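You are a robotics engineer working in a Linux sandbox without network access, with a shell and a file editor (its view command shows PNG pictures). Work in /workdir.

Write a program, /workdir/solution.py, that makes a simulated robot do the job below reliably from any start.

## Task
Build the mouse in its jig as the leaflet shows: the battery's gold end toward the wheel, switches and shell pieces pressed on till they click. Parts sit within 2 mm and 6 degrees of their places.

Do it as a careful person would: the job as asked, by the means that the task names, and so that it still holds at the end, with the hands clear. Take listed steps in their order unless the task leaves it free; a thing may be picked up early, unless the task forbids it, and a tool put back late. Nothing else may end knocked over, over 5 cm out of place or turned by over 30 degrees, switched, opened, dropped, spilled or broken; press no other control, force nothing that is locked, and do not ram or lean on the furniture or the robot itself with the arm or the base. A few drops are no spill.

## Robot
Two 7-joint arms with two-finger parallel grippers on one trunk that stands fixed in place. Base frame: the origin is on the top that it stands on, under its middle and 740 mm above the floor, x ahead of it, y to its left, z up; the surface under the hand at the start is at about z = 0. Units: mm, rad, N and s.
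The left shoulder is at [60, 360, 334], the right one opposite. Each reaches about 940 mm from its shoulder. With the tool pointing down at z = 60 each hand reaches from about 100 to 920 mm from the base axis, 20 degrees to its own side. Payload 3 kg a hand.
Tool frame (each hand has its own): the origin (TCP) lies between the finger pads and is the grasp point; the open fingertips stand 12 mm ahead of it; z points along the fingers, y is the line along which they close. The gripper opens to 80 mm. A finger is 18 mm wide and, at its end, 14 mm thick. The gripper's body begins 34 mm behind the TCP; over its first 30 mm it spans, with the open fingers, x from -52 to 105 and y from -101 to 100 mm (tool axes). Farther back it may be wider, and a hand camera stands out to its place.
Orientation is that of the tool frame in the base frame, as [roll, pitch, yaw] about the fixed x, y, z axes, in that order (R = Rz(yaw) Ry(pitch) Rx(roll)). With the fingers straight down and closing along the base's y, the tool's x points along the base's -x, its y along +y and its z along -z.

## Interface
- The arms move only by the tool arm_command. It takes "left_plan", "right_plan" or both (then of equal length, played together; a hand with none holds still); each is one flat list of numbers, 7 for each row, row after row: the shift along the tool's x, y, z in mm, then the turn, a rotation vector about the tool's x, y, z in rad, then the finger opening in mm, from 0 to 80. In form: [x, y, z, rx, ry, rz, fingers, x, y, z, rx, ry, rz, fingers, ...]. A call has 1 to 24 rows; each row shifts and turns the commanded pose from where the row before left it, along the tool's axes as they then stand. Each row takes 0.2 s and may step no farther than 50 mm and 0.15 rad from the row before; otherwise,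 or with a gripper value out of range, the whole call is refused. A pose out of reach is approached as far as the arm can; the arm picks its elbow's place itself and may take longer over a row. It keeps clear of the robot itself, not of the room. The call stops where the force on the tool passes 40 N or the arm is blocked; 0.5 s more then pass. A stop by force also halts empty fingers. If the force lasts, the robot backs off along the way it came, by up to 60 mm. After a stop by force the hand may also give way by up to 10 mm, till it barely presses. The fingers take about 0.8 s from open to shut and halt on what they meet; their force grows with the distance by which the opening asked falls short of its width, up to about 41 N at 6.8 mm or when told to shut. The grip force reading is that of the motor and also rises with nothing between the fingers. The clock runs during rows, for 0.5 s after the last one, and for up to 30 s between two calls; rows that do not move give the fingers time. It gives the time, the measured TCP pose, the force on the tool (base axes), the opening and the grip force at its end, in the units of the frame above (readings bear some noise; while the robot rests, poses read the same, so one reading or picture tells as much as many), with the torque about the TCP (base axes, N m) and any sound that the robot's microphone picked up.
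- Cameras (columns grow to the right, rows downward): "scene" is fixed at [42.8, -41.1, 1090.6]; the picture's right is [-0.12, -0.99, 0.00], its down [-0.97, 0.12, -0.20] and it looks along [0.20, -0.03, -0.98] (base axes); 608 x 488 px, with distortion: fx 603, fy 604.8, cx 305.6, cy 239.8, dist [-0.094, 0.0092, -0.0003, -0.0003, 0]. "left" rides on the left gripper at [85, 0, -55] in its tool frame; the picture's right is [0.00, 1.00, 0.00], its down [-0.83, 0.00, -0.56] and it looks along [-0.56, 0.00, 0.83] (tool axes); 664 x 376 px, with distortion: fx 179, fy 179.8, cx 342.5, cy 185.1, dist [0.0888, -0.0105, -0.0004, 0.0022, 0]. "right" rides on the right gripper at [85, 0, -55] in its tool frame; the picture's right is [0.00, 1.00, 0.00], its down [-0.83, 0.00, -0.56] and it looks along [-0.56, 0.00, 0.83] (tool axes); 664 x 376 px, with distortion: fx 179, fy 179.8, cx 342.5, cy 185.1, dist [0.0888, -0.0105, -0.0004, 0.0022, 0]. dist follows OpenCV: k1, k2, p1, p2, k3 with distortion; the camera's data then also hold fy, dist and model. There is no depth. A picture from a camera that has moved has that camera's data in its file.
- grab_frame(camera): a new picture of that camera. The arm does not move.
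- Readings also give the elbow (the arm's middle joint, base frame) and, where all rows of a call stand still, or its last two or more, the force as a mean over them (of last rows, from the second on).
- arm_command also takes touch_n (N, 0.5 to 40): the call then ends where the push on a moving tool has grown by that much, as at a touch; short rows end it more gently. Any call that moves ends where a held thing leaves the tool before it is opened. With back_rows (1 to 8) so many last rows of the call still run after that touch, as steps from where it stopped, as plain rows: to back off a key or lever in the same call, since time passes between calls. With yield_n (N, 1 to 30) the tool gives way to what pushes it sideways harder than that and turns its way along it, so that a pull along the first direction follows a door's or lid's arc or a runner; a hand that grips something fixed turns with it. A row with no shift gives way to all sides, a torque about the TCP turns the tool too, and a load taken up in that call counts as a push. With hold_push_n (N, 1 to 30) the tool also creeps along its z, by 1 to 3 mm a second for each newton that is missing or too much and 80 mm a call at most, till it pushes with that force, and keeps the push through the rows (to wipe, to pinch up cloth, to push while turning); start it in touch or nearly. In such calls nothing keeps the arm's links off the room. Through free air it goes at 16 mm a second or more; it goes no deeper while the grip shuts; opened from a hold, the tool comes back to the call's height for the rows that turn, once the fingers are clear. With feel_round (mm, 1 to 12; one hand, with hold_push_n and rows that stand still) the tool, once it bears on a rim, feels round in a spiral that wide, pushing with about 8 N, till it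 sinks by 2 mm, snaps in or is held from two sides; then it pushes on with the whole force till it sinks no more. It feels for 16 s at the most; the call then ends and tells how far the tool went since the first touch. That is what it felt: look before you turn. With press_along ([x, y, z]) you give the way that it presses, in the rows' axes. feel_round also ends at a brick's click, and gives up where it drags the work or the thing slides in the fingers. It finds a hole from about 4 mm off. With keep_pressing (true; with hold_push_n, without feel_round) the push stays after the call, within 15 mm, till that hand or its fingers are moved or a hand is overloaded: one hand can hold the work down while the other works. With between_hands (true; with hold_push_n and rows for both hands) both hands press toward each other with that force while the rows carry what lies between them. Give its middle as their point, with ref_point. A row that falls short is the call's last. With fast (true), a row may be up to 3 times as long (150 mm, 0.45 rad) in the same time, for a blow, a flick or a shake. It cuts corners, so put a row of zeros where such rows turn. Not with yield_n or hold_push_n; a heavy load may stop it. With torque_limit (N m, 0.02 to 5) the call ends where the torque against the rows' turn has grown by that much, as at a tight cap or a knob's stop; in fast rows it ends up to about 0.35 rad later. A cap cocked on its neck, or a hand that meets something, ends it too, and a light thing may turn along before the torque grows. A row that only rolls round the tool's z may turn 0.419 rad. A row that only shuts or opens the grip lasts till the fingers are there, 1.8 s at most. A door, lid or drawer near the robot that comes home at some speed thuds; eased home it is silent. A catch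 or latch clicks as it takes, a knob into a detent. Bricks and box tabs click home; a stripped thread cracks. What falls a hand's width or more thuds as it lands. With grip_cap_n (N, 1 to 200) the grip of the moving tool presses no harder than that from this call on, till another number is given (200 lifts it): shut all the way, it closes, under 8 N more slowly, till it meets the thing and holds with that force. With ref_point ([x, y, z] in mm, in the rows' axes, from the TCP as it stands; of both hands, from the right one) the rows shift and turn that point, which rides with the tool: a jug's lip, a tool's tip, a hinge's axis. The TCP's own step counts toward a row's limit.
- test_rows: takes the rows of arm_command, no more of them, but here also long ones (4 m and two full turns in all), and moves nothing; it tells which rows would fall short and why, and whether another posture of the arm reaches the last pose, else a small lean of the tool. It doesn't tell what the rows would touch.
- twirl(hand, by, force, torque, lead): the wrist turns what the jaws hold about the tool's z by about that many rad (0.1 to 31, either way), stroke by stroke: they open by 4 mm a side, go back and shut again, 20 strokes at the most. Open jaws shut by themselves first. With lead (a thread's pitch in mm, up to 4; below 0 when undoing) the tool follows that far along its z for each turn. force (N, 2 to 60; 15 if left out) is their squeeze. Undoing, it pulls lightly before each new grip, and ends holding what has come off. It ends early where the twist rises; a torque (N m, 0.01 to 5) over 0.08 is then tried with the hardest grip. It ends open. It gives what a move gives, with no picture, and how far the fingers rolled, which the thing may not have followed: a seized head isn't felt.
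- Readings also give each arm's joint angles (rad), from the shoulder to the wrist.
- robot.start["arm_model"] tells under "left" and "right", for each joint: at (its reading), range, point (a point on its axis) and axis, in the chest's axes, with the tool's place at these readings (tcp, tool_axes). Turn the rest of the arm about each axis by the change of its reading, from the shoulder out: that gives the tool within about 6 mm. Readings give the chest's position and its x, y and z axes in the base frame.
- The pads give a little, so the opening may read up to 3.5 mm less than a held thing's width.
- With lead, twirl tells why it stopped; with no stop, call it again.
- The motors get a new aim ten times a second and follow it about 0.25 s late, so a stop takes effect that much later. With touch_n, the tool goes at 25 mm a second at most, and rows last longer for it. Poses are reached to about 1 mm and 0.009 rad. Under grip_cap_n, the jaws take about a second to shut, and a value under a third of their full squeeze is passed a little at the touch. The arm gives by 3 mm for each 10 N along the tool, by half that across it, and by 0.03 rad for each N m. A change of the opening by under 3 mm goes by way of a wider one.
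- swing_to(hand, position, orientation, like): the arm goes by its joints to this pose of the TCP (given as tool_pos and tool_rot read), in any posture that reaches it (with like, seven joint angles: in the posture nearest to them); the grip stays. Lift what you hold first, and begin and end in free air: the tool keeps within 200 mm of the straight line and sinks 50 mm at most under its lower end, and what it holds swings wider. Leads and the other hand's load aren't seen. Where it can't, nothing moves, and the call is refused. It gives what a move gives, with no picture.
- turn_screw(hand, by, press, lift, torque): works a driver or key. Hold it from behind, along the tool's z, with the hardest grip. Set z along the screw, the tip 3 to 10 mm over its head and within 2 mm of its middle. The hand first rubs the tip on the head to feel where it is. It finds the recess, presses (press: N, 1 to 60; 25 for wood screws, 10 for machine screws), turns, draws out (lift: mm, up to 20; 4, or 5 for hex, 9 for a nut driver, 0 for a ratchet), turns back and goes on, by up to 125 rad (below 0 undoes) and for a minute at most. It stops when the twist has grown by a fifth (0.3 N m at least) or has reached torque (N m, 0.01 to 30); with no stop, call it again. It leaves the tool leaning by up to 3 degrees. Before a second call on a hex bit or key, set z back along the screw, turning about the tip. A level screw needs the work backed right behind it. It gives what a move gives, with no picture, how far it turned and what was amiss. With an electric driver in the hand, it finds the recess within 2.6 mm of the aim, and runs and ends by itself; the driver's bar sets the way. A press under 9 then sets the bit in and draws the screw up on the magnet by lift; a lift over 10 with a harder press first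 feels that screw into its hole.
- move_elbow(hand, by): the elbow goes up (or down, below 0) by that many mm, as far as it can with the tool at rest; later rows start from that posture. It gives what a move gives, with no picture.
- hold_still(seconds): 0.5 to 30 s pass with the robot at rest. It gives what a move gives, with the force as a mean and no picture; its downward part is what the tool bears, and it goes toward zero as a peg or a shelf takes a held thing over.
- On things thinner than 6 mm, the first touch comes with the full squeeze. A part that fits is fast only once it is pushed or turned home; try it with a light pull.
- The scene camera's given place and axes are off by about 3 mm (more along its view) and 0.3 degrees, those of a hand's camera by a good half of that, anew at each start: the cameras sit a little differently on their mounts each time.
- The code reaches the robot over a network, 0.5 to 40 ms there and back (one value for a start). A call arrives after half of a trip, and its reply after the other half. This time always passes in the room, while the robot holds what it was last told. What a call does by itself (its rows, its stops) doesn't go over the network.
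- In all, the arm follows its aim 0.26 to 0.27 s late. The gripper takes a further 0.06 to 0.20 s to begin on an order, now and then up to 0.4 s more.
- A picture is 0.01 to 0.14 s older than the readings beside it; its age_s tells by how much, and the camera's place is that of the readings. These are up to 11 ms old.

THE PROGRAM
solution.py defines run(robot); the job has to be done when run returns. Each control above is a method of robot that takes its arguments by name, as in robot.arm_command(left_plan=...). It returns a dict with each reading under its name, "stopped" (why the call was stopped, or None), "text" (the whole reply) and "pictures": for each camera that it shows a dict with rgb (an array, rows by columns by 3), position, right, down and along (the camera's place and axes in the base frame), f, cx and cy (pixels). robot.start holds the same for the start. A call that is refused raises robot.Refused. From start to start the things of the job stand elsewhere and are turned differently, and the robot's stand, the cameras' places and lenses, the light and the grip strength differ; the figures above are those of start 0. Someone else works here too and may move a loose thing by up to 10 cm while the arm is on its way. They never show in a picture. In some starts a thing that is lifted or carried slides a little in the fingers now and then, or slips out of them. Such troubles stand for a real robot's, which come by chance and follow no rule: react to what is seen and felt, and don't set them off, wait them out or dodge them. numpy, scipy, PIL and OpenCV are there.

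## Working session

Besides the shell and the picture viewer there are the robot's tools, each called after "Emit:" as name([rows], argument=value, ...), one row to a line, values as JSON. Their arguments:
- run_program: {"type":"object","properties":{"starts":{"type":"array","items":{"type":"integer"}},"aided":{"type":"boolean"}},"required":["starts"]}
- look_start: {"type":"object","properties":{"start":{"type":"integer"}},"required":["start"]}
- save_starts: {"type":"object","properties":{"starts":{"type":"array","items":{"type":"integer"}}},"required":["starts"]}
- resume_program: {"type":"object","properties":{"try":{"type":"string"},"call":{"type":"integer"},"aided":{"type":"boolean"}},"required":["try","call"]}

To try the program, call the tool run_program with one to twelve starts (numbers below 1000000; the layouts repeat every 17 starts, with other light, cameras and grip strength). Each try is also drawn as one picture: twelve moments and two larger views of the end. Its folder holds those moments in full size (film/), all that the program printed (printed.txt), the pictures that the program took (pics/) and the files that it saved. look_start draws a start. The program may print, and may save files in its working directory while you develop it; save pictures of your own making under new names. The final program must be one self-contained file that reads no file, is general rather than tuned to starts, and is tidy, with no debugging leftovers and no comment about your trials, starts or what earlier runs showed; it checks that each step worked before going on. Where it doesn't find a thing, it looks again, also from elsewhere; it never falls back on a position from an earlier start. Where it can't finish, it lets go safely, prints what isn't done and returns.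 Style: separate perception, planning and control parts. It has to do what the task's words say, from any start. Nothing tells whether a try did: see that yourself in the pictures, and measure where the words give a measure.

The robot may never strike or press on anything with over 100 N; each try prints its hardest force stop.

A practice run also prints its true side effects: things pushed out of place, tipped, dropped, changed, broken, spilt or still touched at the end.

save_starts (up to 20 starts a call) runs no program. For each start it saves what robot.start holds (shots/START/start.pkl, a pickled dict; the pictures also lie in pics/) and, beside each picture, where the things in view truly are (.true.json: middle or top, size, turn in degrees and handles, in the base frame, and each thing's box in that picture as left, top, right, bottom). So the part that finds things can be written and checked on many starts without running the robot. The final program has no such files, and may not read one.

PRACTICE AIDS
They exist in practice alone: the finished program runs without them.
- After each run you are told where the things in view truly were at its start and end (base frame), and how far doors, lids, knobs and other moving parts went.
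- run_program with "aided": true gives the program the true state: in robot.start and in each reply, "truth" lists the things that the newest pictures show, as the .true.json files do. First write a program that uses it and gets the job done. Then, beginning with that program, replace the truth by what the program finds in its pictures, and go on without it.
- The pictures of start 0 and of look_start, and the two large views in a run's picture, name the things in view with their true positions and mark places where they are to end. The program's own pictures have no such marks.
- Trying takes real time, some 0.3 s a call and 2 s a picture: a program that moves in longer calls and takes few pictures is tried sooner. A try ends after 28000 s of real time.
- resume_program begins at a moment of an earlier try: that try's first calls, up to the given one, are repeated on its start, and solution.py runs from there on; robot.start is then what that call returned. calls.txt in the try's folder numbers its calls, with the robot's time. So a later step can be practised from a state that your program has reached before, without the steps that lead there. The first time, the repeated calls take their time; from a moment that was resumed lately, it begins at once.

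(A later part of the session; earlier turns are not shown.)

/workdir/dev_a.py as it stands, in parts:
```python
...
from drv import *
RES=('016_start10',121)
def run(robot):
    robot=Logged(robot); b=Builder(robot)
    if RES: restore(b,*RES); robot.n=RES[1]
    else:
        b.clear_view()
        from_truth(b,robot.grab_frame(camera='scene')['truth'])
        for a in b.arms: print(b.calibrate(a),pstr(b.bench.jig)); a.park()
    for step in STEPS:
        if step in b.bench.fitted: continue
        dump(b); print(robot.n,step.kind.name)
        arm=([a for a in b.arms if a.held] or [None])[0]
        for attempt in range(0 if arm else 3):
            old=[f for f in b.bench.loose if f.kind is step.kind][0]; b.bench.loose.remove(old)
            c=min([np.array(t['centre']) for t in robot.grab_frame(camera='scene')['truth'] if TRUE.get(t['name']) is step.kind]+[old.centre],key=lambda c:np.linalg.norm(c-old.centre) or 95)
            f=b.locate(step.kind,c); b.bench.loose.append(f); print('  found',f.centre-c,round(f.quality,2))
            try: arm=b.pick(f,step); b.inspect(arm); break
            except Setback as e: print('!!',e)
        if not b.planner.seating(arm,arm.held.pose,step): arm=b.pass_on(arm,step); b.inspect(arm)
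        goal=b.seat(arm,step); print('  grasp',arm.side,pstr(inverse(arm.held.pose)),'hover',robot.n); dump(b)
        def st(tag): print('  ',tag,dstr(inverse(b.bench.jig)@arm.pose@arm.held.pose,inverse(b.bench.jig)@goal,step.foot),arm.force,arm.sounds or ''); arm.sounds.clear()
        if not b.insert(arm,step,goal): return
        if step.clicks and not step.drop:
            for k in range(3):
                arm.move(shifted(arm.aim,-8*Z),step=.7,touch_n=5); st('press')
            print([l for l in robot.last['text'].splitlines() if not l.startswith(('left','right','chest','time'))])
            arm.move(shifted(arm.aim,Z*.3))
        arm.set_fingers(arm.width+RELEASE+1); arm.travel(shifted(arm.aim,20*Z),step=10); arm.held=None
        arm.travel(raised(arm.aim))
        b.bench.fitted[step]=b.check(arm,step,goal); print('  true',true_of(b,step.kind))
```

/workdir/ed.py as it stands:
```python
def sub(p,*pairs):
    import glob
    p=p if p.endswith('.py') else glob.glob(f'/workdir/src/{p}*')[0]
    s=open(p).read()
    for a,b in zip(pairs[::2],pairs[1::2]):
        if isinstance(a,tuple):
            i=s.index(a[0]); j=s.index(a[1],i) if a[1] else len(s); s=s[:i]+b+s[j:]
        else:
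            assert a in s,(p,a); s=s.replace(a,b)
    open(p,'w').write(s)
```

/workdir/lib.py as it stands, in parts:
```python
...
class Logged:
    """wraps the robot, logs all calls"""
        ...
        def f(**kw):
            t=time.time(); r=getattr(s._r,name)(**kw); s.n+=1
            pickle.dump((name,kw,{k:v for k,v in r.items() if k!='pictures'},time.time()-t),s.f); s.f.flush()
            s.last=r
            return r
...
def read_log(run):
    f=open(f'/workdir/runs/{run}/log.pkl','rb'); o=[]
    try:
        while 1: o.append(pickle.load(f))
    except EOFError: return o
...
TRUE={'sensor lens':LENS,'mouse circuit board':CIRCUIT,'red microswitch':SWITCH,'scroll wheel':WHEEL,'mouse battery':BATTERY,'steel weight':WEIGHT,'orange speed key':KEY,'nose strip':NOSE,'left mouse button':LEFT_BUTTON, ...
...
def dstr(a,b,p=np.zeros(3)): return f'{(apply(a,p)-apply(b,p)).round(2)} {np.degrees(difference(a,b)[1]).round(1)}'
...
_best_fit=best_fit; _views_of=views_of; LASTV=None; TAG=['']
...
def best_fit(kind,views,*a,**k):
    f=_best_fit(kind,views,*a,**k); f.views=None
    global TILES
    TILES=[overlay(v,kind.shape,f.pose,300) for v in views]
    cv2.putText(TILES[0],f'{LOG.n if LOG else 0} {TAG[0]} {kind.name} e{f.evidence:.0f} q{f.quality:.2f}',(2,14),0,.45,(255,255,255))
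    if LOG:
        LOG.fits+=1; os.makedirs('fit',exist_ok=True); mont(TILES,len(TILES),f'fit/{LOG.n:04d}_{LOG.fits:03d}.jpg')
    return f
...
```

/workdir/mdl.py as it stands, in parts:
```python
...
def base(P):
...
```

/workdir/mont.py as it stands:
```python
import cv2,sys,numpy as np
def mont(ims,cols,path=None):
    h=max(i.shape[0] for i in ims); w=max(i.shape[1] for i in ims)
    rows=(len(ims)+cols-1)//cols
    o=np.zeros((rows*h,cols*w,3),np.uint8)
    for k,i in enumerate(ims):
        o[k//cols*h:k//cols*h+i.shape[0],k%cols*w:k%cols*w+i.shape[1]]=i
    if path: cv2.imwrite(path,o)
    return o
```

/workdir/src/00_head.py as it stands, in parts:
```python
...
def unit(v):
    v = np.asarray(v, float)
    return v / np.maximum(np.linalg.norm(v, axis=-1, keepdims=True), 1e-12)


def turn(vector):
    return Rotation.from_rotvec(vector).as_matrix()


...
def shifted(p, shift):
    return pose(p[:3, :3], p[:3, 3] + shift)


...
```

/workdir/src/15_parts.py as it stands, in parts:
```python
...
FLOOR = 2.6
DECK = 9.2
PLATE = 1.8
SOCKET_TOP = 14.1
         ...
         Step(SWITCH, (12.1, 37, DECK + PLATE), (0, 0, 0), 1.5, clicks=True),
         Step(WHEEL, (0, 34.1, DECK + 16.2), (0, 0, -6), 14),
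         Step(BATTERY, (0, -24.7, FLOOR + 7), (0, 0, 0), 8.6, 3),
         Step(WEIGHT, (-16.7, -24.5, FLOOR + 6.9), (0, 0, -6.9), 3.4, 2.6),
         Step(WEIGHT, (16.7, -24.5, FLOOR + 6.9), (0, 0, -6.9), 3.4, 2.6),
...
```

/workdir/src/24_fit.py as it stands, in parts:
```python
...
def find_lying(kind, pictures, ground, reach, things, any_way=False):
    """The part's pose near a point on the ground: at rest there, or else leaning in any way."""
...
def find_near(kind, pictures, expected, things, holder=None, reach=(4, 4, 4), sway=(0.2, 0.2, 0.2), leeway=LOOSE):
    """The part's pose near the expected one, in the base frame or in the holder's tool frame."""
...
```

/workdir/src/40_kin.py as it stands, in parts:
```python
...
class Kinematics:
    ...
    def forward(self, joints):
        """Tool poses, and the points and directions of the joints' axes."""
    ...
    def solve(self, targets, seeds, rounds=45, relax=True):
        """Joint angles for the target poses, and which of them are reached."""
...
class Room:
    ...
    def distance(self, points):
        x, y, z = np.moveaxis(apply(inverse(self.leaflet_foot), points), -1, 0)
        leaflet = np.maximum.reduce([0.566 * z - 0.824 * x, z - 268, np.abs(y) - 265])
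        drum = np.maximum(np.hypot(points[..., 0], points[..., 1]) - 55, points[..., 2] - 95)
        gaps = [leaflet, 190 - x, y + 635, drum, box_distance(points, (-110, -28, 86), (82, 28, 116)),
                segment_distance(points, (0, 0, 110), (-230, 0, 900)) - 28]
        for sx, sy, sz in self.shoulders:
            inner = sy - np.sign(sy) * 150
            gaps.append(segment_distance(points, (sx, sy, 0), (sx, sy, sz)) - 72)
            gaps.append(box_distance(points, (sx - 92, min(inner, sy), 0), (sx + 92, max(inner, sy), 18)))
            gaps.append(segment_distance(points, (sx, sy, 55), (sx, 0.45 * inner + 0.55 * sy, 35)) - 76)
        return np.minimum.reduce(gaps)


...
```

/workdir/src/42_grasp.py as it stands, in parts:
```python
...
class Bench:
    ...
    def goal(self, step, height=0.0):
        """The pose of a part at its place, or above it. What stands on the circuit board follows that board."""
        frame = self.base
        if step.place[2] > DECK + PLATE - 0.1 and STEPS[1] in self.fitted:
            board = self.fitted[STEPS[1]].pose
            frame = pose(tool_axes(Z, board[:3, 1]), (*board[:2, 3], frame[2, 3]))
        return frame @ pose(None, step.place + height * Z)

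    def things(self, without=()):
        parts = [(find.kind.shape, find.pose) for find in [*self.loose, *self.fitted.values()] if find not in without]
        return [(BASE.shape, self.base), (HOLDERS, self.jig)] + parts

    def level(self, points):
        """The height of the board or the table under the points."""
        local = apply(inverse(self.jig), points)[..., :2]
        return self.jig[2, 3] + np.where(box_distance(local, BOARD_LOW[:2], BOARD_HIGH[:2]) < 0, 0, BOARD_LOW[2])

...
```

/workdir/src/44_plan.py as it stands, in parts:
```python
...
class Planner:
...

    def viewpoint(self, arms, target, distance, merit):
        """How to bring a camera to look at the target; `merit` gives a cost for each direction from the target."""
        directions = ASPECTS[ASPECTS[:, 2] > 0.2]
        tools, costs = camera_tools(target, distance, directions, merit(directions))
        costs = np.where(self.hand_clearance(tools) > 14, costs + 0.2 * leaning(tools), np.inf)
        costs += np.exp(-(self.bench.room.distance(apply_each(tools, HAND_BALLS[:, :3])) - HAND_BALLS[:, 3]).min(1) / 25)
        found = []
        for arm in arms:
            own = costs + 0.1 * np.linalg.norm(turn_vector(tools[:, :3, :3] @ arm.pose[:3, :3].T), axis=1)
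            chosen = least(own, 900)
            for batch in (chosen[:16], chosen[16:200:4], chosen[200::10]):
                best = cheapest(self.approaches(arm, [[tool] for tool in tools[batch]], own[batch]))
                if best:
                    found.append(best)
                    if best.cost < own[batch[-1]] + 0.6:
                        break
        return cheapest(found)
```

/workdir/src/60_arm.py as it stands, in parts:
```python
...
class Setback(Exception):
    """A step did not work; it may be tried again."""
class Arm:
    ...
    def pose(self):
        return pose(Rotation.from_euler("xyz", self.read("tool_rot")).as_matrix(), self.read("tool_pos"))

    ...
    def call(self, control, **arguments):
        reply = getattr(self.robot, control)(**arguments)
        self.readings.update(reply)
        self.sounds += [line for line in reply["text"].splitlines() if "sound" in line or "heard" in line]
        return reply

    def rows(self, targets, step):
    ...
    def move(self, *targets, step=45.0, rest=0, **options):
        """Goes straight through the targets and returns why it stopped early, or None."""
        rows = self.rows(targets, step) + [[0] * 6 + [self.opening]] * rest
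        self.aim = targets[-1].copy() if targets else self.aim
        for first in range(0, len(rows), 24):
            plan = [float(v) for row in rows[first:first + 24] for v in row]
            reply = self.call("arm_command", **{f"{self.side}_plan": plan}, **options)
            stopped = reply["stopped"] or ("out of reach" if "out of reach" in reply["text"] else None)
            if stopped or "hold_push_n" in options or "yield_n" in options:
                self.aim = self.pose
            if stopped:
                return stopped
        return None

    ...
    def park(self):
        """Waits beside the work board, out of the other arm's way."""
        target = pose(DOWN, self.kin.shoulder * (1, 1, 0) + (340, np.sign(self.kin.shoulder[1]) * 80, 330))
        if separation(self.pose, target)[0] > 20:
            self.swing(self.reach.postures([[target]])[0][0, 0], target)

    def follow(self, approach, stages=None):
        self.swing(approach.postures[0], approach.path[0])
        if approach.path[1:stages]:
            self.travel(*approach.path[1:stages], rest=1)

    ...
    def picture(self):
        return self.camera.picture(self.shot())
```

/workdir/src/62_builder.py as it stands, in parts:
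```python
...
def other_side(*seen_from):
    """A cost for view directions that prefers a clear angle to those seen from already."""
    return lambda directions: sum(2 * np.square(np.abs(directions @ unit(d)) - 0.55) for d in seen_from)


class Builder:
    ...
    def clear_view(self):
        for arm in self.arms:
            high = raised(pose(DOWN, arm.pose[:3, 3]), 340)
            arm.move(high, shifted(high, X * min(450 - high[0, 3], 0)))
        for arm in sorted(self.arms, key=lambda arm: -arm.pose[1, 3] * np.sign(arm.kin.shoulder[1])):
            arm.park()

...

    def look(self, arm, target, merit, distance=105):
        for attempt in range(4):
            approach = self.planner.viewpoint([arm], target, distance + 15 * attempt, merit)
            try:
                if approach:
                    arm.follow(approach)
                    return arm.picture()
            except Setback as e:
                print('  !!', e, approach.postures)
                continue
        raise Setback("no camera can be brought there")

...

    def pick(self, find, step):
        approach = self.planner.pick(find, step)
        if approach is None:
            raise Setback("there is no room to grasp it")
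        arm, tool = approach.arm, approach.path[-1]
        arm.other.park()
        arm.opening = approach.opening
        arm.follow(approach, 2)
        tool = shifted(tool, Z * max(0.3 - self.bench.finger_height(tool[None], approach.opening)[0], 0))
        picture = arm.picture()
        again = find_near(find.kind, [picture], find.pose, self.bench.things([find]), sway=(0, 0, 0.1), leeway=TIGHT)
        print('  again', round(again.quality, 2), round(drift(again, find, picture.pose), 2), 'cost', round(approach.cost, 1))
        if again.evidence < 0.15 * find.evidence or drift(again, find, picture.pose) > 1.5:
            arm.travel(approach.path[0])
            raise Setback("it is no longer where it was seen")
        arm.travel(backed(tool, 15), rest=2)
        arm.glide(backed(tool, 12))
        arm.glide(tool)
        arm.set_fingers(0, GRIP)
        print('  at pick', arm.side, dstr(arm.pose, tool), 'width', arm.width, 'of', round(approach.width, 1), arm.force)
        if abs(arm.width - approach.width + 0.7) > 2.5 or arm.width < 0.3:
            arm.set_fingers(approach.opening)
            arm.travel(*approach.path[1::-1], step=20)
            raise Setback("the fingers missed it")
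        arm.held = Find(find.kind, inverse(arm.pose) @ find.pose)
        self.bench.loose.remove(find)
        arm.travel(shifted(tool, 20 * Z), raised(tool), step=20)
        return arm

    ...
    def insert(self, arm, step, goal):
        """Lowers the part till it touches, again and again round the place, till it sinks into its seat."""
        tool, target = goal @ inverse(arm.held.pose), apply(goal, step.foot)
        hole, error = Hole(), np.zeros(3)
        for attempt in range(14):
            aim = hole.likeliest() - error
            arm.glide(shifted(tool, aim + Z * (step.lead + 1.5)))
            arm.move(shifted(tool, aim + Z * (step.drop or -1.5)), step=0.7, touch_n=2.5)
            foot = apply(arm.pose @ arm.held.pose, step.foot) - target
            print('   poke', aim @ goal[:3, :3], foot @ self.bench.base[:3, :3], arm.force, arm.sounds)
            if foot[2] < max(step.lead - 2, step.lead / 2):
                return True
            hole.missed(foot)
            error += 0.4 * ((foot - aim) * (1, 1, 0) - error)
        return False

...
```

Emit:
resume_program(try="016_start10", call=121, aided=true)

```text
start 10: the program ran to its end; ended at 515 s after 247 calls; force stops 0; side effects: ms base is still touched; ms weight0 is still touched; picture: runs/017_start10/film.png
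truly, at the start (base frame, mm): sensor lens middle [305.0, 186.0, 20.0], turned -19.0 degrees; mouse circuit board middle [363.0, 220.0, 21.0], turned -105.0 degrees; steel weight middle [255.0, -208.0, 19.0], turned -88.0 degrees; steel weight middle [125.0, 1.0, 7.0], turned -61.0 degrees; scroll wheel middle [255.0, 50.0, 26.0], turned -90.0 degrees; mouse battery middle [404.0, -127.0, 19.0], turned 101.0 degrees; red microswitch middle [146.0, 183.0, 17.0], turned -112.0 degrees; red microswitch middle [398.0, 87.0, 17.0], turned -4.0 degrees; nose strip middle [305.0, -324.0, 16.0], turned -23.0 degrees; orange speed key middle [346.0, -62.0, 16.0], turned -131.0 degrees; left mouse button middle [264.0, 263.0, 20.0], turned -131.0 degrees; right mouse button middle [359.0, -200.0, 20.0], turned 59.0 degrees; teal palm cover middle [410.0, -25.0, 28.0], turned -146.0 degrees; mouse leaflet middle [577.0, -55.0, 133.0], turned -89.0 degrees; brown work board middle [300.0, -35.0, 15.0], turned -90.0 degrees; grey mouse base middle [250.0, -35.0, 19.0], turned -90.0 degrees
truly, at the end (base frame, mm): sensor lens middle [261.0, -34.0, 22.0], turned -90.0 degrees; mouse circuit board middle [275.0, -34.0, 30.0], turned -89.0 degrees; steel weight middle [225.0, -17.0, 24.0], turned -52.0 degrees; steel weight middle [125.0, 1.0, 7.0], turned -61.0 degrees; scroll wheel middle [283.0, -34.0, 37.0], turned -89.0 degrees; mouse battery middle [225.0, -35.0, 22.0], turned -89.0 degrees; red microswitch middle [286.0, -46.0, 27.0], turned -90.0 degrees; red microswitch middle [286.0, -21.0, 27.0], turned 91.0 degrees; nose strip middle [305.0, -324.0, 16.0], turned -23.0 degrees; orange speed key middle [346.0, -62.0, 16.0], turned -131.0 degrees; right mouse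 button middle [359.0, -200.0, 20.0], turned 59.0 degrees; teal palm cover middle [410.0, -25.0, 28.0], turned -146.0 degrees; grey mouse base middle [249.0, -34.0, 19.0], turned -89.0 degrees; brown work board middle [300.0, -35.0, 15.0], turned -90.0 degrees; mouse leaflet middle [577.0, -55.0, 133.0], turned -89.0 degrees
3  0.25 -0.22] 0.31
  again 0.39 0.07 cost 1.6
  at pick left [0.17 0.05 0.13] [ 0.1 -0.   0.2] width 6.4 of 7.2 [-0.3  0.3  0.5]
  held 2 [-0.47 -0.03 -0.65] [ 0.6  0.  -0.3] 18 0.28 6.4
  held 1 [-0.03 -0.    0.01] [ 0.2  0.  -0.1] 19 0.3 6.4
  slid 0.029998094417382257
  grasp left [ 0.08 -0.3  16.48] [ 126.8 -127.    -0.8] hover 263
   poke [0. 0. 0.] [ 0.23  0.14 -0.16] [ 0.2 -0.4  0.4] []
  base [-0.52 -0.85 -0.03] [ 0.   0.  -0.1] 0.51
  placed [ 0.48 -0.14 -0.93] [-0.  -0.9  0.1] 0.47
  true [(array([ 0.1, 33.1, 25. ]), -90.0, 18)]
273 battery
  found [-0.15  0.59 -0.09] 0.65
  again 0.55 0.13 cost 1.6
  at pick left [-0.08 -0.06  0.09] [ 0.1  0.1 -0.1] width 13.0 of 14.0 [ 0.  -0.4 -0.5]
  held 2 [-0.35 -0.15  0.28] [-0.  -0.5  0.2] 77 0.57 13.0
  held 1 [0.11 0.15 0.05] [ 0.   0.8 -0.3] 57 0.47 13.0
  slid 0.19097109289953954
  grasp left [0.11 0.36 9.87] [-126.9 -127.2   -0.7] hover 301
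   poke [0. 0. 0.] [0.18 0.08 3.85] [-0.6 -0.5  0.8] []
  base [-0.52 -0.68 -0.02] [ 0. -0.  0.] 0.5
  placed [ 0.46 -0.04  0.26] [0.3 0.  0. ] 0.58
  true [(array([  0.1, -24.9,  10. ]), -90.0, 11)]
311 weight
  !! the left arm may not swing: it found no way there; nothing moved [[ 1.14  0.49  0.1   2.12 -0.06  0.64 -2.99]]
  found [-0.09 -0.19 -0.81] 0.5
  again 0.41 0.14 cost 2.5
  at pick left [-0.12  0.24  0.02] [-0.   0.1  0. ] width 9.8 of 10.9 [ 0.4 -0.6 -0.3]
  held 2 [ 0.16 -0.1  -0.92] [ 2.3  3.5 -0. ] 18 0.37 9.8
  held 1 [ 0.02 -0.07  0.13] [-0.1 -0.   0. ] 20 0.44 9.5
  slid 0.13068339560795267
  grasp left [-0.09  1.1  13.96] [152.6  88.2  -3. ] hover 336
   poke [0. 0. 0.] [-0.14  0.52  4.06] [-1.   0.   0.1] []
   poke [-0.29  0.11  0.  ] [-0.54 -0.18  4.46] [ 0.6 -0.4  0.4] []
   poke [-0.42 -0.18  0.  ] [ 0.56 -0.38  4.56] [ 1.2 -0.1  0.1] []
   poke [-0.15 -0.13  0.  ] [ 0.16 -0.08  2.66] [ 1.   0.5 -0.9] []
   poke [-0.05 -0.03  0.  ] [0.36 0.12 2.56] [0.6 0.8 1.6] []
   poke [-0.1   0.39  0.  ] [-0.04 -0.08  2.56] [0.2 0.5 0.4] []
   poke [-0.5   0.58  0.  ] [-0.24 -0.48  4.06] [ 1.  -0.6 -0.6] []
   poke [0.36 0.37 0.  ] [-0.04  0.32  3.76] [ 0.6  0.2 -0.2] []
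   poke [0.53 0.67 0.  ] [-0.44  0.22  4.26] [0.8 0.  0.2] []
   poke [ 0.16 -0.43 -0.  ] [0.46 0.02 4.46] [0.4 0.7 0.5] []
   poke [-0.57  0.51  0.  ] [ 0.36 -0.68  4.76] [-0.4  0.8  1. ] []
   poke [ 0.54 -0.47 -0.  ] [0.26 0.22 4.06] [-0.5  0.3  0.7] []
   poke [ 0.79 -0.61 -0.  ] [0.66 1.12 4.86] [-0.1  0.5  0.7] []
   poke [ 0.99  0.79 -0.  ] [-0.64  0.52  2.56] [0.3 0.  0.8] []
```

```bash
cd /workdir && head -52 runs/017_start10/printed.txt | cut -c1-330; python - <<'EOF'
from drv import *
L=read_log('017_start10')
print([l for l in L[-3][2]['text'].splitlines() if not l.startswith(('left_','right_','chest','time'))]); print(L[-3][2].keys())
import glob
mont([cv2.imread(f) for f in sorted(glob.glob('runs/017_start10/fit/*')) if cv2.imread(f).shape[1]>400][-10:],2,'v/a.jpg')
EOF
```

```text
121 switch
  !! the right arm may not swing: it found no way there; nothing moved [[ 1.36  0.5  -0.01  2.16 -0.27  0.39  1.07]]
  found [-0.11  0.04 -0.58] 0.51
  again -0.07 0.04 cost 14.7
!! it is no longer where it was seen
  found [-0.09  0.14 -0.35] 0.57
  again 0.5 0.18 cost 2.8
  at pick left [-0.22  0.1   0.36] [ 0.1 -0.   0.2] width 11.7 of 12.7 [0.7 0.8 0.8]
  held 2 [ 0.05  0.1  -0.35] [-0.6  0.7 -0.3] 26 0.54 11.7
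  held 1 [ 0.02 -0.07  0.06] [-0.3 -0.   0.1] 22 0.41 11.7
  slid 0.10397018206860613
  grasp left [-5.36 -0.04 16.05] [  0.1 179.3  -1.1] hover 158
   poke [0. 0. 0.] [ 0.01 -0.09 -0.34] [0.3 0.2 0.1] ['heard: snap']
   press [ 0.21  0.11 -0.44] [-0.1 -0.1  0.1] [-0.2  0.   1.5] ['heard: snap']
   press [ 0.31  0.11 -0.54] [-0.1 -0.1  0.1] [-0.9  1.5  2. ] 
   press [ 0.21 -0.29 -0.54] [-0.1 -0.1  0.1] [0.3 0.4 0.3] 
["stopped in row 4 (left hand): the force on the tool changed by as much as was asked; the commanded pose now lies on the row's line, as far along as the tool got"]
  base [ 0.21 -0.79 -0.02] [ 0.   0.  -0.7] 0.51
  placed [-0.44 -0.28 -0.53] [ 1.1 -1.3  0.1] 0.59
  true [(array([-11.9,  36.1,  15. ]), 90.0, 0)]
172 switch
  !! the right arm may not swing: it found no way there; nothing moved [[ 1.16  0.46  0.24  2.16 -0.23  0.81 -3.18]]
  found [-7.76 -1.99  0.21] 0.06
  again 0.02 0.35 cost 15.1
  at pick right [-0.45 -0.14 -0.12] [ 0.1 -0.2 -0. ] width 0.0 of 5.9 [-0.6  0.4 -1.3]
!! the fingers missed it
  found [-0.27  0.22 -0.63] 0.55
!! the right arm may not swing: it found no way there; nothing moved
  found [ 0.01  0.11 -0.13] 0.53
  again 0.46 0.07 cost 3.7
  at pick right [-0.02  0.37  0.45] [-0.  -0.1  0.2] width 11.8 of 12.7 [ 0.5 -0.4 -0.2]
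  held 2 [ 0.2  -0.04  0.04] [-0.2  3.3 -0.2] 31 0.59 11.8
  held 1 [-0.05  0.18 -0.03] [ 0.2 -0.2 -0. ] 25 0.39 11.8
  slid 0.193020249786183
  grasp right [ 5.61 -0.26 16.27] [-179.7    0.1    5.1] hover 223
   poke [0. 0. 0.] [-0.05  0.13 -0.46] [ 1.6 -0.4  1. ] ['heard: snap']
   press [-0.15  0.13 -0.46] [-0.2 -0.1 -0. ] [-0.2 -0.5  1.3] ['heard: snap']
   press [-0.25  0.09 -0.46] [-0.3 -0.1 -0. ] [-0.2 -0.1 -0.8] 
   press [-0.35  0.19 -0.56] [-0.3 -0.1 -0. ] [ 0.  -0.1 -0.4] 
["stopped in row 3 (right hand): the force on the tool changed by as much as was asked; the commanded pose now lies on the row's line, as far along as the tool got"]
  base [-0.42 -0.88 -0.03] [0.  0.  0.2] 0.47
  placed [ 0.07 -0.15 -0.42] [ 0.8  2.5 -0.8] 0.6
  true [(array([12.1, 36.1, 15. ]), -91.0, 0), (array([-12.9,  36.1,  15. ]), 90.0, 0)]
237 wheel
  found [ 0.03  0.25 -0.22] 0.31
  again 0.39 0.07 cost 1.6
  at pick left [0.17 0.05 0.13] [ 0.1 -0.   0.2] width 6.4 of 7.2 [-0.3  0.3  0.5]
  held 2 [-0.47 -0.03 -0.65] [ 0.6  0.  -0.3] 18 0.28 6.4
  held 1 [-0.03 -0.    0.01] [ 0.2  0.  -0.1] 19 0.3 6.4
  slid 0.029998094417382257
  grasp left [ 0.08 -0.3  16.48] [ 126.8 -127.    -0.8] hover 263
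   poke [0. 0. 0.] [ 0.23  0.14 -0.16] [ 0.2 -0.4  0.4] []
["left joints allow a turn about the tool's z of: [4.189, -3.316]", "stopped in row 3 (left hand): the force on the tool changed by as much as was asked; the commanded pose now lies on the row's line, as far along as the tool got"]
dict_keys(['stopped', 'text', 'time', 'left_tool_pos', 'left_tool_rot', 'left_contact_force', 'left_moment', 'left_grip_width', 'left_gripper_force', 'left_joint angles', 'left_elbow', 'right_tool_pos', 'right_tool_rot', 'right_contact_force', 'right_moment', 'right_grip_width', 'right_gripper_force', 'right_joint angles', 'right_elbow', "left joints allow a turn about the tool's z of", 'chest position', 'chest axes', 'stopped in row 3 (left hand)', 'truth'])
```

View /workdir/v/a.jpg

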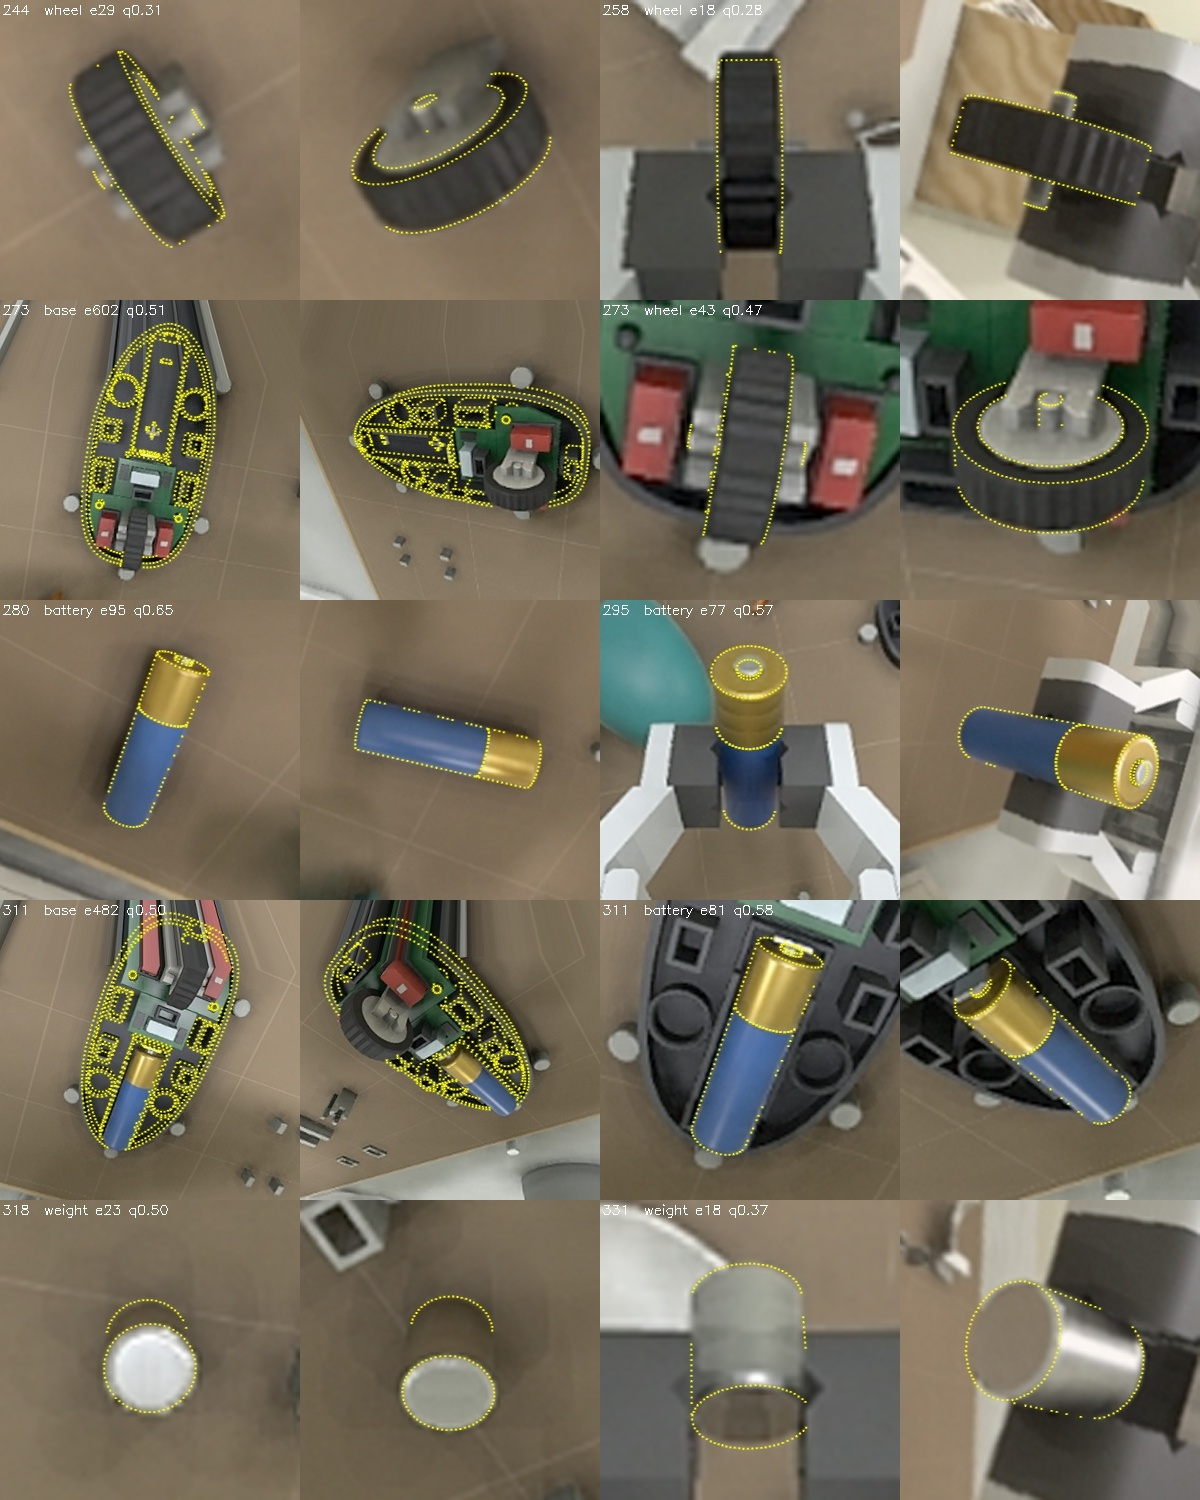

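```bash
cd /workdir && cat > solution.py <<'EOF'
import sys; sys.path.insert(0,'/workdir')
from drv import *
def run(robot):
    robot=Logged(robot); b=Builder(robot); b.clear_view()
    arm=b.arms[1]; q0=np.array([1.36,.5,-.01,2.16,-.27,.39,1.07]); T=arm.kin.forward(q0)[0][0]
    def go(G):
        q=arm.kin.solve(G,[q0],25,relax=False)[0][0]
        try:
            arm.call('swing_to',hand='right',position=G[:3,3].tolist(),orientation=Rotation.from_matrix(G[:3,:3]).as_euler('xyz').tolist(),like=q.tolist()); arm.aim=G.copy(); return 'ok'
        except robot.Refused as e: return 'NO'
    H=shifted(T,(100,-150,80)); print(go(H))
    for name,d in(('z',Z),('x',X),('-y',-Y)):
        o=[]
        for s in (0,15,30,50,75,100,150,200):
            o.append((s,go(shifted(T,d*s))))
            if o[-1][1]=='ok': break
        print(name,o); go(H)
    o=[]
    for a in np.arange(-3,1.6,.5):
        o.append((float(a),go(T@pose(turn(Z*a)))))
        if o[-1][1]=='ok': go(H)
    print(o)
    print(arm.move(shifted(T,Z*40),T,rest=1),dstr(arm.pose,T),arm.joints); print(go(shifted(T,Z*3)),go(shifted(T,X*3)),go(shifted(T,-X*3)),go(shifted(T,-Z*10)))
    for d in(-X,Y,unit(Y-X)):
        r=robot.test_rows(right_plan=[float(v) for row in arm.rows([shifted(arm.aim,d*119)],10) for v in row]); print(d,r['text'][:330])
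    print(go(H))
EOF
```

```text
(no output)
```

Emit:
run_program(starts=[10], aided=true)

```text
start 10: the program ran to its end; ended at 43 s after 40 calls; force stops 0; side effects: none; picture: runs/018_start10/film.png
truly, at the start (base frame, mm): sensor lens middle [305.0, 186.0, 20.0], turned -19.0 degrees; mouse circuit board middle [363.0, 220.0, 21.0], turned -105.0 degrees; steel weight middle [255.0, -208.0, 19.0], turned -88.0 degrees; steel weight middle [125.0, 1.0, 7.0], turned -61.0 degrees; scroll wheel middle [255.0, 50.0, 26.0], turned -90.0 degrees; mouse battery middle [404.0, -127.0, 19.0], turned 101.0 degrees; red microswitch middle [146.0, 183.0, 17.0], turned -112.0 degrees; red microswitch middle [398.0, 87.0, 17.0], turned -4.0 degrees; nose strip middle [305.0, -324.0, 16.0], turned -23.0 degrees; orange speed key middle [346.0, -62.0, 16.0], turned -131.0 degrees; left mouse button middle [264.0, 263.0, 20.0], turned -131.0 degrees; right mouse button middle [359.0, -200.0, 20.0], turned 59.0 degrees; teal palm cover middle [410.0, -25.0, 28.0], turned -146.0 degrees; mouse leaflet middle [577.0, -55.0, 133.0], turned -89.0 degrees; brown work board middle [300.0, -35.0, 15.0], turned -90.0 degrees; grey mouse base middle [250.0, -35.0, 19.0], turned -90.0 degrees
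truly, at the end (base frame, mm): sensor lens middle [305.0, 186.0, 20.0], turned -19.0 degrees; mouse circuit board middle [363.0, 220.0, 21.0], turned -105.0 degrees; steel weight middle [125.0, 1.0, 7.0], turned -61.0 degrees; scroll wheel middle [255.0, 50.0, 26.0], turned -90.0 degrees; mouse battery middle [404.0, -127.0, 19.0], turned 101.0 degrees; red microswitch middle [146.0, 183.0, 17.0], turned -112.0 degrees; red microswitch middle [398.0, 87.0, 17.0], turned -4.0 degrees; orange speed key middle [346.0, -62.0, 16.0], turned -131.0 degrees; left mouse button middle [264.0, 263.0, 20.0], turned -131.0 degrees; right mouse button middle [359.0, -200.0, 20.0], turned 59.0 degrees; teal palm cover middle [410.0, -25.0, 28.0], turned -146.0 degrees; grey mouse base middle [250.0, -35.0, 19.0], turned -90.0 degrees; brown work board middle [300.0, -35.0, 15.0], turned -90.0 degrees; mouse leaflet middle [577.0, -55.0, 133.0], turned -89.0 degrees
ok
z [(0, 'NO'), (15, 'NO'), (30, 'NO'), (50, 'ok')]
x [(0, 'NO'), (15, 'ok')]
-y [(0, 'NO'), (15, 'ok')]
[(-3.0, 'NO'), (-2.5, 'ok'), (-2.0, 'ok'), (-1.5, 'ok'), (-1.0, 'ok'), (-0.5, 'NO'), (0.0, 'NO'), (0.5, 'ok'), (1.0, 'NO'), (1.5, 'NO')]
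out of reach [ 2.4  -3.91 41.56] [-0.1 -0.3 -0. ] [ 1.32  0.4   0.03  2.19 -0.27  0.47  1.06]
NO NO NO NO
[-1. -0. -0.] right hand would fall short: row 1, 2, 3, 4, 5, 6, 7, 8, 9, 10, 11, 12 (row 1: the arm would meet the robot's body; short by 7.0 mm and 0.0 rad; no clear posture reaches the last pose from here; it does with the tool turned by [0.227, 0.122, 0.035] rad about the base axes)
[0. 1. 0.] right hand would fall short: row 1, 2, 3, 4, 5, 6, 7, 8, 9, 10, 11, 12 (row 1: the arm would meet the robot's body; short by 9.0 mm and 0.0 rad; no clear posture reaches the last pose from here)
[-0.71  0.71  0.  ] right hand would fall short: row 1, 2, 3, 4, 5, 6, 7, 8, 9, 10, 11, 12 (row 1: the arm would meet the robot's body; short by 9.0 mm and 0.0 rad; no clear posture reaches the last pose from here)
ok
```

```bash
cd /workdir && python - <<'EOF'
from ed import sub
sub('15',"DECK = 9.2\nPLATE = 1.8","DECK = 9.0\nPLATE = 1.7","DECK + 16.2","DECK + 15.8","(0, 0, -6.9), 3.4, 2.6)","(0, 0, -6.9), 4.1, 2.6)")
sub('40',"(sx, sy, sz)) - 72)","(sx, sy, sz)) - 88)","0.55 * sy, 35)) - 76)","0.55 * sy, 35)) - 90)")
sub('60','''        if stopped:
            raise Setback(f"the {self.side} arm stopped on its way''','''        if stopped:
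            self.reach.refused.append(self.joints)
            raise Setback(f"the {self.side} arm stopped on its way''','if "sound" in line or "heard" in line]','if line.startswith("heard")]')
sub('44',"def viewpoint(self, arms, target,","def viewpoint(self, target,","        for arm in arms:\n","        for arm in self.arms:\n","arm.pose[:3, :3].T), axis=1)\n","arm.pose[:3, :3].T), axis=1)\n            own += 0.001 * np.linalg.norm(target - arm.pose[:3, 3])\n")
sub('62',("    def look(self","    def pick(self"),'''    def look(self, target, merit, distance):
        for attempt in range(4):
            approach = self.planner.viewpoint(target, distance + 15 * attempt, merit)
            try:
                if approach:
                    approach.arm.other.park()
                    approach.arm.follow(approach)
                    return approach.arm.picture()
            except Setback as e:
                print('  !!', e, approach.postures)
                continue
        raise Setback("no camera can be brought there")

    def look_twice(self, target, distance=105):
        above = self.look(target, lambda directions: 4 * (1 - directions[:, 2]), distance)
        return [above, self.look(target, other_side(above.pose[:3, 3] - target), distance)]

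    def locate(self, kind, point):
        pictures = self.look_twice(point)
        ground = np.r_[point[:2], self.bench.level(point)]
        if kind is WHEEL:
            return find_near(kind, pictures, self.bench.jig @ WHEEL_STAND, self.bench.things(self.bench.loose))
        return find_lying(kind, pictures, ground, 8, self.bench.things(self.bench.loose))

''',"(step.drop or -1.5)","(step.drop - 1.5)","max(step.lead - 2, step.lead / 2)","max(step.lead - 2, (step.lead + step.drop) / 2)","print('   poke', aim @ goal[:3, :3], foot @ self.bench.base[:3, :3], arm.force, arm.sounds)","print('   poke', foot @ self.bench.base[:3, :3], arm.sounds)")
sub('dev_a.py',"('016_start10',121)","('017_start10',311)","if TRUE.get(t['name']) is step.kind]+[old.centre]","if TRUE.get(t['name']) is step.kind and np.linalg.norm(t['centre']-b.bench.jig[:3,3])>45]+[old.centre]","for k in range(3):","for k in range(2):","touch_n=5","touch_n=8+8*k",("            print([l for l","            arm.move(shifted(arm.aim,Z*.3"),"")
sub('lib.py',"    f=_best_fit(kind,views,*a,**k); f.views=None\n","    f=_best_fit(kind,views,*a,**k); f.views=None\n    if kind is BASE: return f\n")
EOF
cp dev_a.py solution.py
```

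```text
(no output)
```

Emit:
resume_program(try="017_start10", call=311, aided=true)

```text
start 10: the program crashed; ended at 500 s after 42 calls; force stops 0; side effects: none; picture: runs/019_start10/film.png
truly, at the start (base frame, mm): sensor lens middle [305.0, 186.0, 20.0], turned -19.0 degrees; mouse circuit board middle [363.0, 220.0, 21.0], turned -105.0 degrees; steel weight middle [255.0, -208.0, 19.0], turned -88.0 degrees; steel weight middle [125.0, 1.0, 7.0], turned -61.0 degrees; scroll wheel middle [255.0, 50.0, 26.0], turned -90.0 degrees; mouse battery middle [404.0, -127.0, 19.0], turned 101.0 degrees; red microswitch middle [146.0, 183.0, 17.0], turned -112.0 degrees; red microswitch middle [398.0, 87.0, 17.0], turned -4.0 degrees; nose strip middle [305.0, -324.0, 16.0], turned -23.0 degrees; orange speed key middle [346.0, -62.0, 16.0], turned -131.0 degrees; left mouse button middle [264.0, 263.0, 20.0], turned -131.0 degrees; right mouse button middle [359.0, -200.0, 20.0], turned 59.0 degrees; teal palm cover middle [410.0, -25.0, 28.0], turned -146.0 degrees; mouse leaflet middle [577.0, -55.0, 133.0], turned -89.0 degrees; brown work board middle [300.0, -35.0, 15.0], turned -90.0 degrees; grey mouse base middle [250.0, -35.0, 19.0], turned -90.0 degrees
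truly, at the end (base frame, mm): sensor lens middle [261.0, -35.0, 22.0], turned -90.0 degrees; mouse circuit board middle [275.0, -34.0, 30.0], turned -90.0 degrees; steel weight middle [226.0, -18.0, 22.0], turned 111.0 degrees; steel weight middle [125.0, 1.0, 7.0], turned -61.0 degrees; scroll wheel middle [283.0, -35.0, 37.0], turned -90.0 degrees; mouse battery middle [224.0, -35.0, 22.0], turned -90.0 degrees; red microswitch middle [286.0, -47.0, 27.0], turned -91.0 degrees; nose strip middle [305.0, -324.0, 16.0], turned -23.0 degrees; orange speed key middle [346.0, -62.0, 16.0], turned -131.0 degrees; left mouse button middle [264.0, 263.0, 20.0], turned -131.0 degrees; right mouse button middle [359.0, -200.0, 20.0], turned 59.0 degrees; teal palm cover middle [410.0, -25.0, 28.0], turned -146.0 degrees; grey mouse base middle [249.0, -35.0, 19.0], turned -89.0 degrees; brown work board middle [300.0, -35.0, 15.0], turned -90.0 degrees; mouse leaflet middle [577.0, -55.0, 133.0], turned -89.0 degrees
311 weight
  found [-0.02  0.1  -0.39] 0.43
  again 0.42 0.15 cost 2.6
  at pick left [-0.23  0.    0.19] [ 0.1  0.1 -0. ] width 9.8 of 10.9 [-0.2 -0.4  1.2]
  held 2 [-0.1  -0.45  0.11] [-2.4 -0.3 -0. ] 17 0.38 9.7
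  held 1 [-0.01 -0.09  0.05] [-0.2  0.  -0. ] 18 0.43 9.7
  slid 0.10003452983371251
  grasp left [ 0.02  0.86 15.18] [  -0.  -179.6    3.9] hover 338
   poke [ 0.67 -0.33  4.95] []
   poke [-0.43  0.37  3.95] []
   poke [-0.03  0.17  4.05] []
   poke [-0.13 -0.13  3.95] []
   poke [-0.03 -0.03  3.75] []
   poke [0.27 0.27 1.35] []
Traceback (most recent call last):
  File "solution.py", line 31, in run
    b.bench.fitted[step]=b.check(arm,step,goal); print('  true',true_of(b,step.kind))
                         ~~~~~~~^^^^^^^^^^^^^^^
  File "/workdir/src/62_builder.py", line 159, in check
    pictures = self.look_twice(arm, (apply(goal, step.kind.shape.centre) + self.bench.base[:3, 3]) / 2, 110)
TypeError: Builder.look_twice() takes from 2 to 3 positional arguments but 4 were given
```

```bash
cd /workdir && python - <<'EOF'
from ed import sub
sub('62',"self.look_twice(arm, (apply","self.look_twice((apply","(2, 0.5, 2, 0.05, 0.15, 0.05)","(2, 0.5, 2, 0.01, 0.1, 0.01)")
EOF
```

```text
(no output)
```

Emit:
resume_program(try="017_start10", call=311, aided=true)

```text
start 10: the program crashed; ended at 550 s after 79 calls; force stops 0; side effects: ms weight1 is still touched; picture: runs/020_start10/film.png
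truly, at the start (base frame, mm): sensor lens middle [305.0, 186.0, 20.0], turned -19.0 degrees; mouse circuit board middle [363.0, 220.0, 21.0], turned -105.0 degrees; steel weight middle [255.0, -208.0, 19.0], turned -88.0 degrees; steel weight middle [125.0, 1.0, 7.0], turned -61.0 degrees; scroll wheel middle [255.0, 50.0, 26.0], turned -90.0 degrees; mouse battery middle [404.0, -127.0, 19.0], turned 101.0 degrees; red microswitch middle [146.0, 183.0, 17.0], turned -112.0 degrees; red microswitch middle [398.0, 87.0, 17.0], turned -4.0 degrees; nose strip middle [305.0, -324.0, 16.0], turned -23.0 degrees; orange speed key middle [346.0, -62.0, 16.0], turned -131.0 degrees; left mouse button middle [264.0, 263.0, 20.0], turned -131.0 degrees; right mouse button middle [359.0, -200.0, 20.0], turned 59.0 degrees; teal palm cover middle [410.0, -25.0, 28.0], turned -146.0 degrees; mouse leaflet middle [577.0, -55.0, 133.0], turned -89.0 degrees; brown work board middle [300.0, -35.0, 15.0], turned -90.0 degrees; grey mouse base middle [250.0, -35.0, 19.0], turned -90.0 degrees
truly, at the end (base frame, mm): sensor lens middle [261.0, -34.0, 22.0], turned -90.0 degrees; mouse circuit board middle [275.0, -34.0, 30.0], turned -90.0 degrees; steel weight middle [225.0, -17.0, 22.0], turned -66.0 degrees; steel weight middle [277.0, -155.0, 171.0], turned 35.0 degrees; scroll wheel middle [283.0, -34.0, 37.0], turned -90.0 degrees; mouse battery middle [225.0, -34.0, 22.0], turned -90.0 degrees; red microswitch middle [286.0, -47.0, 27.0], turned -91.0 degrees; red microswitch middle [286.0, -21.0, 27.0], turned 90.0 degrees; orange speed key middle [346.0, -62.0, 16.0], turned -131.0 degrees; left mouse button middle [264.0, 263.0, 20.0], turned -131.0 degrees;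 right mouse button middle [359.0, -200.0, 20.0], turned 59.0 degrees; teal palm cover middle [410.0, -25.0, 28.0], turned -146.0 degrees; grey mouse base middle [250.0, -34.0, 19.0], turned -90.0 degrees; brown work board middle [300.0, -35.0, 15.0], turned -90.0 degrees; mouse leaflet middle [577.0, -55.0, 133.0], turned -89.0 degrees
311 weight
  found [-0.15  0.09 -0.45] 0.42
  again 0.42 0.17 cost 2.6
  at pick left [ 0.32 -0.26 -0.25] [ 0.2  0.  -0.1] width 9.5 of 10.9 [-0.4 -0.2 -0.2]
  held 2 [ 0.03  0.44 -0.48] [-0.1  0.5 -0. ] 18 0.41 9.5
  held 1 [ 0.05 -0.07  0.12] [ 0.1  0.2 -0. ] 17 0.42 9.5
  slid 0.14212387125364107
  grasp left [ 0.09 -0.04 14.18] [  0.2 179.7  -0.3] hover 336
   poke [-0.36 -0.    4.84] []
   poke [0.19 0.05 4.14] []
   poke [0.24 0.25 3.94] []
   poke [-0.16 -0.4   4.44] []
   poke [ 0.69 -0.45  4.64] []
   poke [ 0.04 -0.2   4.14] []
   poke [-0.31  0.7   2.94] []
  base [-0.73 -0.3  -0.02] [ 0.  -0.   0.3] 0.4
  placed [-0.26  0.28 -0.38] [-1.2 -0.2 -0. ] 0.6
  true [(array([-17.9, -24.9,  10. ]), -66.0, 0), (array([ -35.9, -124.9,   -5. ]), -61.0, 0)]
358 weight
  found [-3.87 -0.78 -3.71] 0.46
  again 0.07 0.04 cost 5.4
  at pick right [ 0.06 -0.25 -0.13] [ 0.2 -0.1 -0. ] width 10.2 of 10.9 [ 0.2 -0.1  0. ]
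  held 2 [ 1.57 -0.16 -2.94] [ 0.   7.6 -0. ] 17 0.5 10.2
  held 2 [ 0.39  0.8  -1.95] [ -0.1 -11.5   0.1] 14 0.42 10.2
Traceback (most recent call last):
  File "solution.py", line 21, in run
    if not b.planner.seating(arm,arm.held.pose,step): arm=b.pass_on(arm,step); b.inspect(arm)
                                                          ~~~~~~~~~^^^^^^^^^^
  File "/workdir/src/62_builder.py", line 124, in pass_on
    taker.glide(tool)
    ~~~~~~~~~~~^^^^^^
  File "/workdir/src/60_arm.py", line 119, in glide
    reply = self.call("swing_to", hand=self.side, position=target[:3, 3].tolist(), like=joints.tolist(),
  File "/workdir/src/60_arm.py", line 47, in call
    reply = getattr(self.robot, control)(**arguments)
  File "/workdir/lib.py", line 19, in f
    t=time.time(); r=getattr(s._r,name)(**kw); s.n+=1
                     ~~~~~~~~~~~~~~~~~~^^^^^^
Refused: it found no way there; nothing moved
```

```bash
cd /workdir && cat > fv.py <<'EOF'
import sys,glob,cv2
from mont import mont
run=glob.glob(f'/workdir/runs/{sys.argv[1]}*')[0]; a,b=int(sys.argv[2]),int(sys.argv[3])
T=[]
for f in sorted(glob.glob(run+'/fit/*')):
    if a<=int(f.split('/')[-1][:4])<=b:
        im=cv2.imread(f); T+=[im[:,i:i+300] for i in range(0,im.shape[1],300)]
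px=int(sys.argv[4]) if len(sys.argv)>4 else 300
mont([cv2.resize(t,(px,px),interpolation=cv2.INTER_AREA) for t in T],min(len(T),1200//px),'/workdir/v/a.jpg'); print(len(T))
EOF
python fv.py 020 358 400
```

```text
9
```

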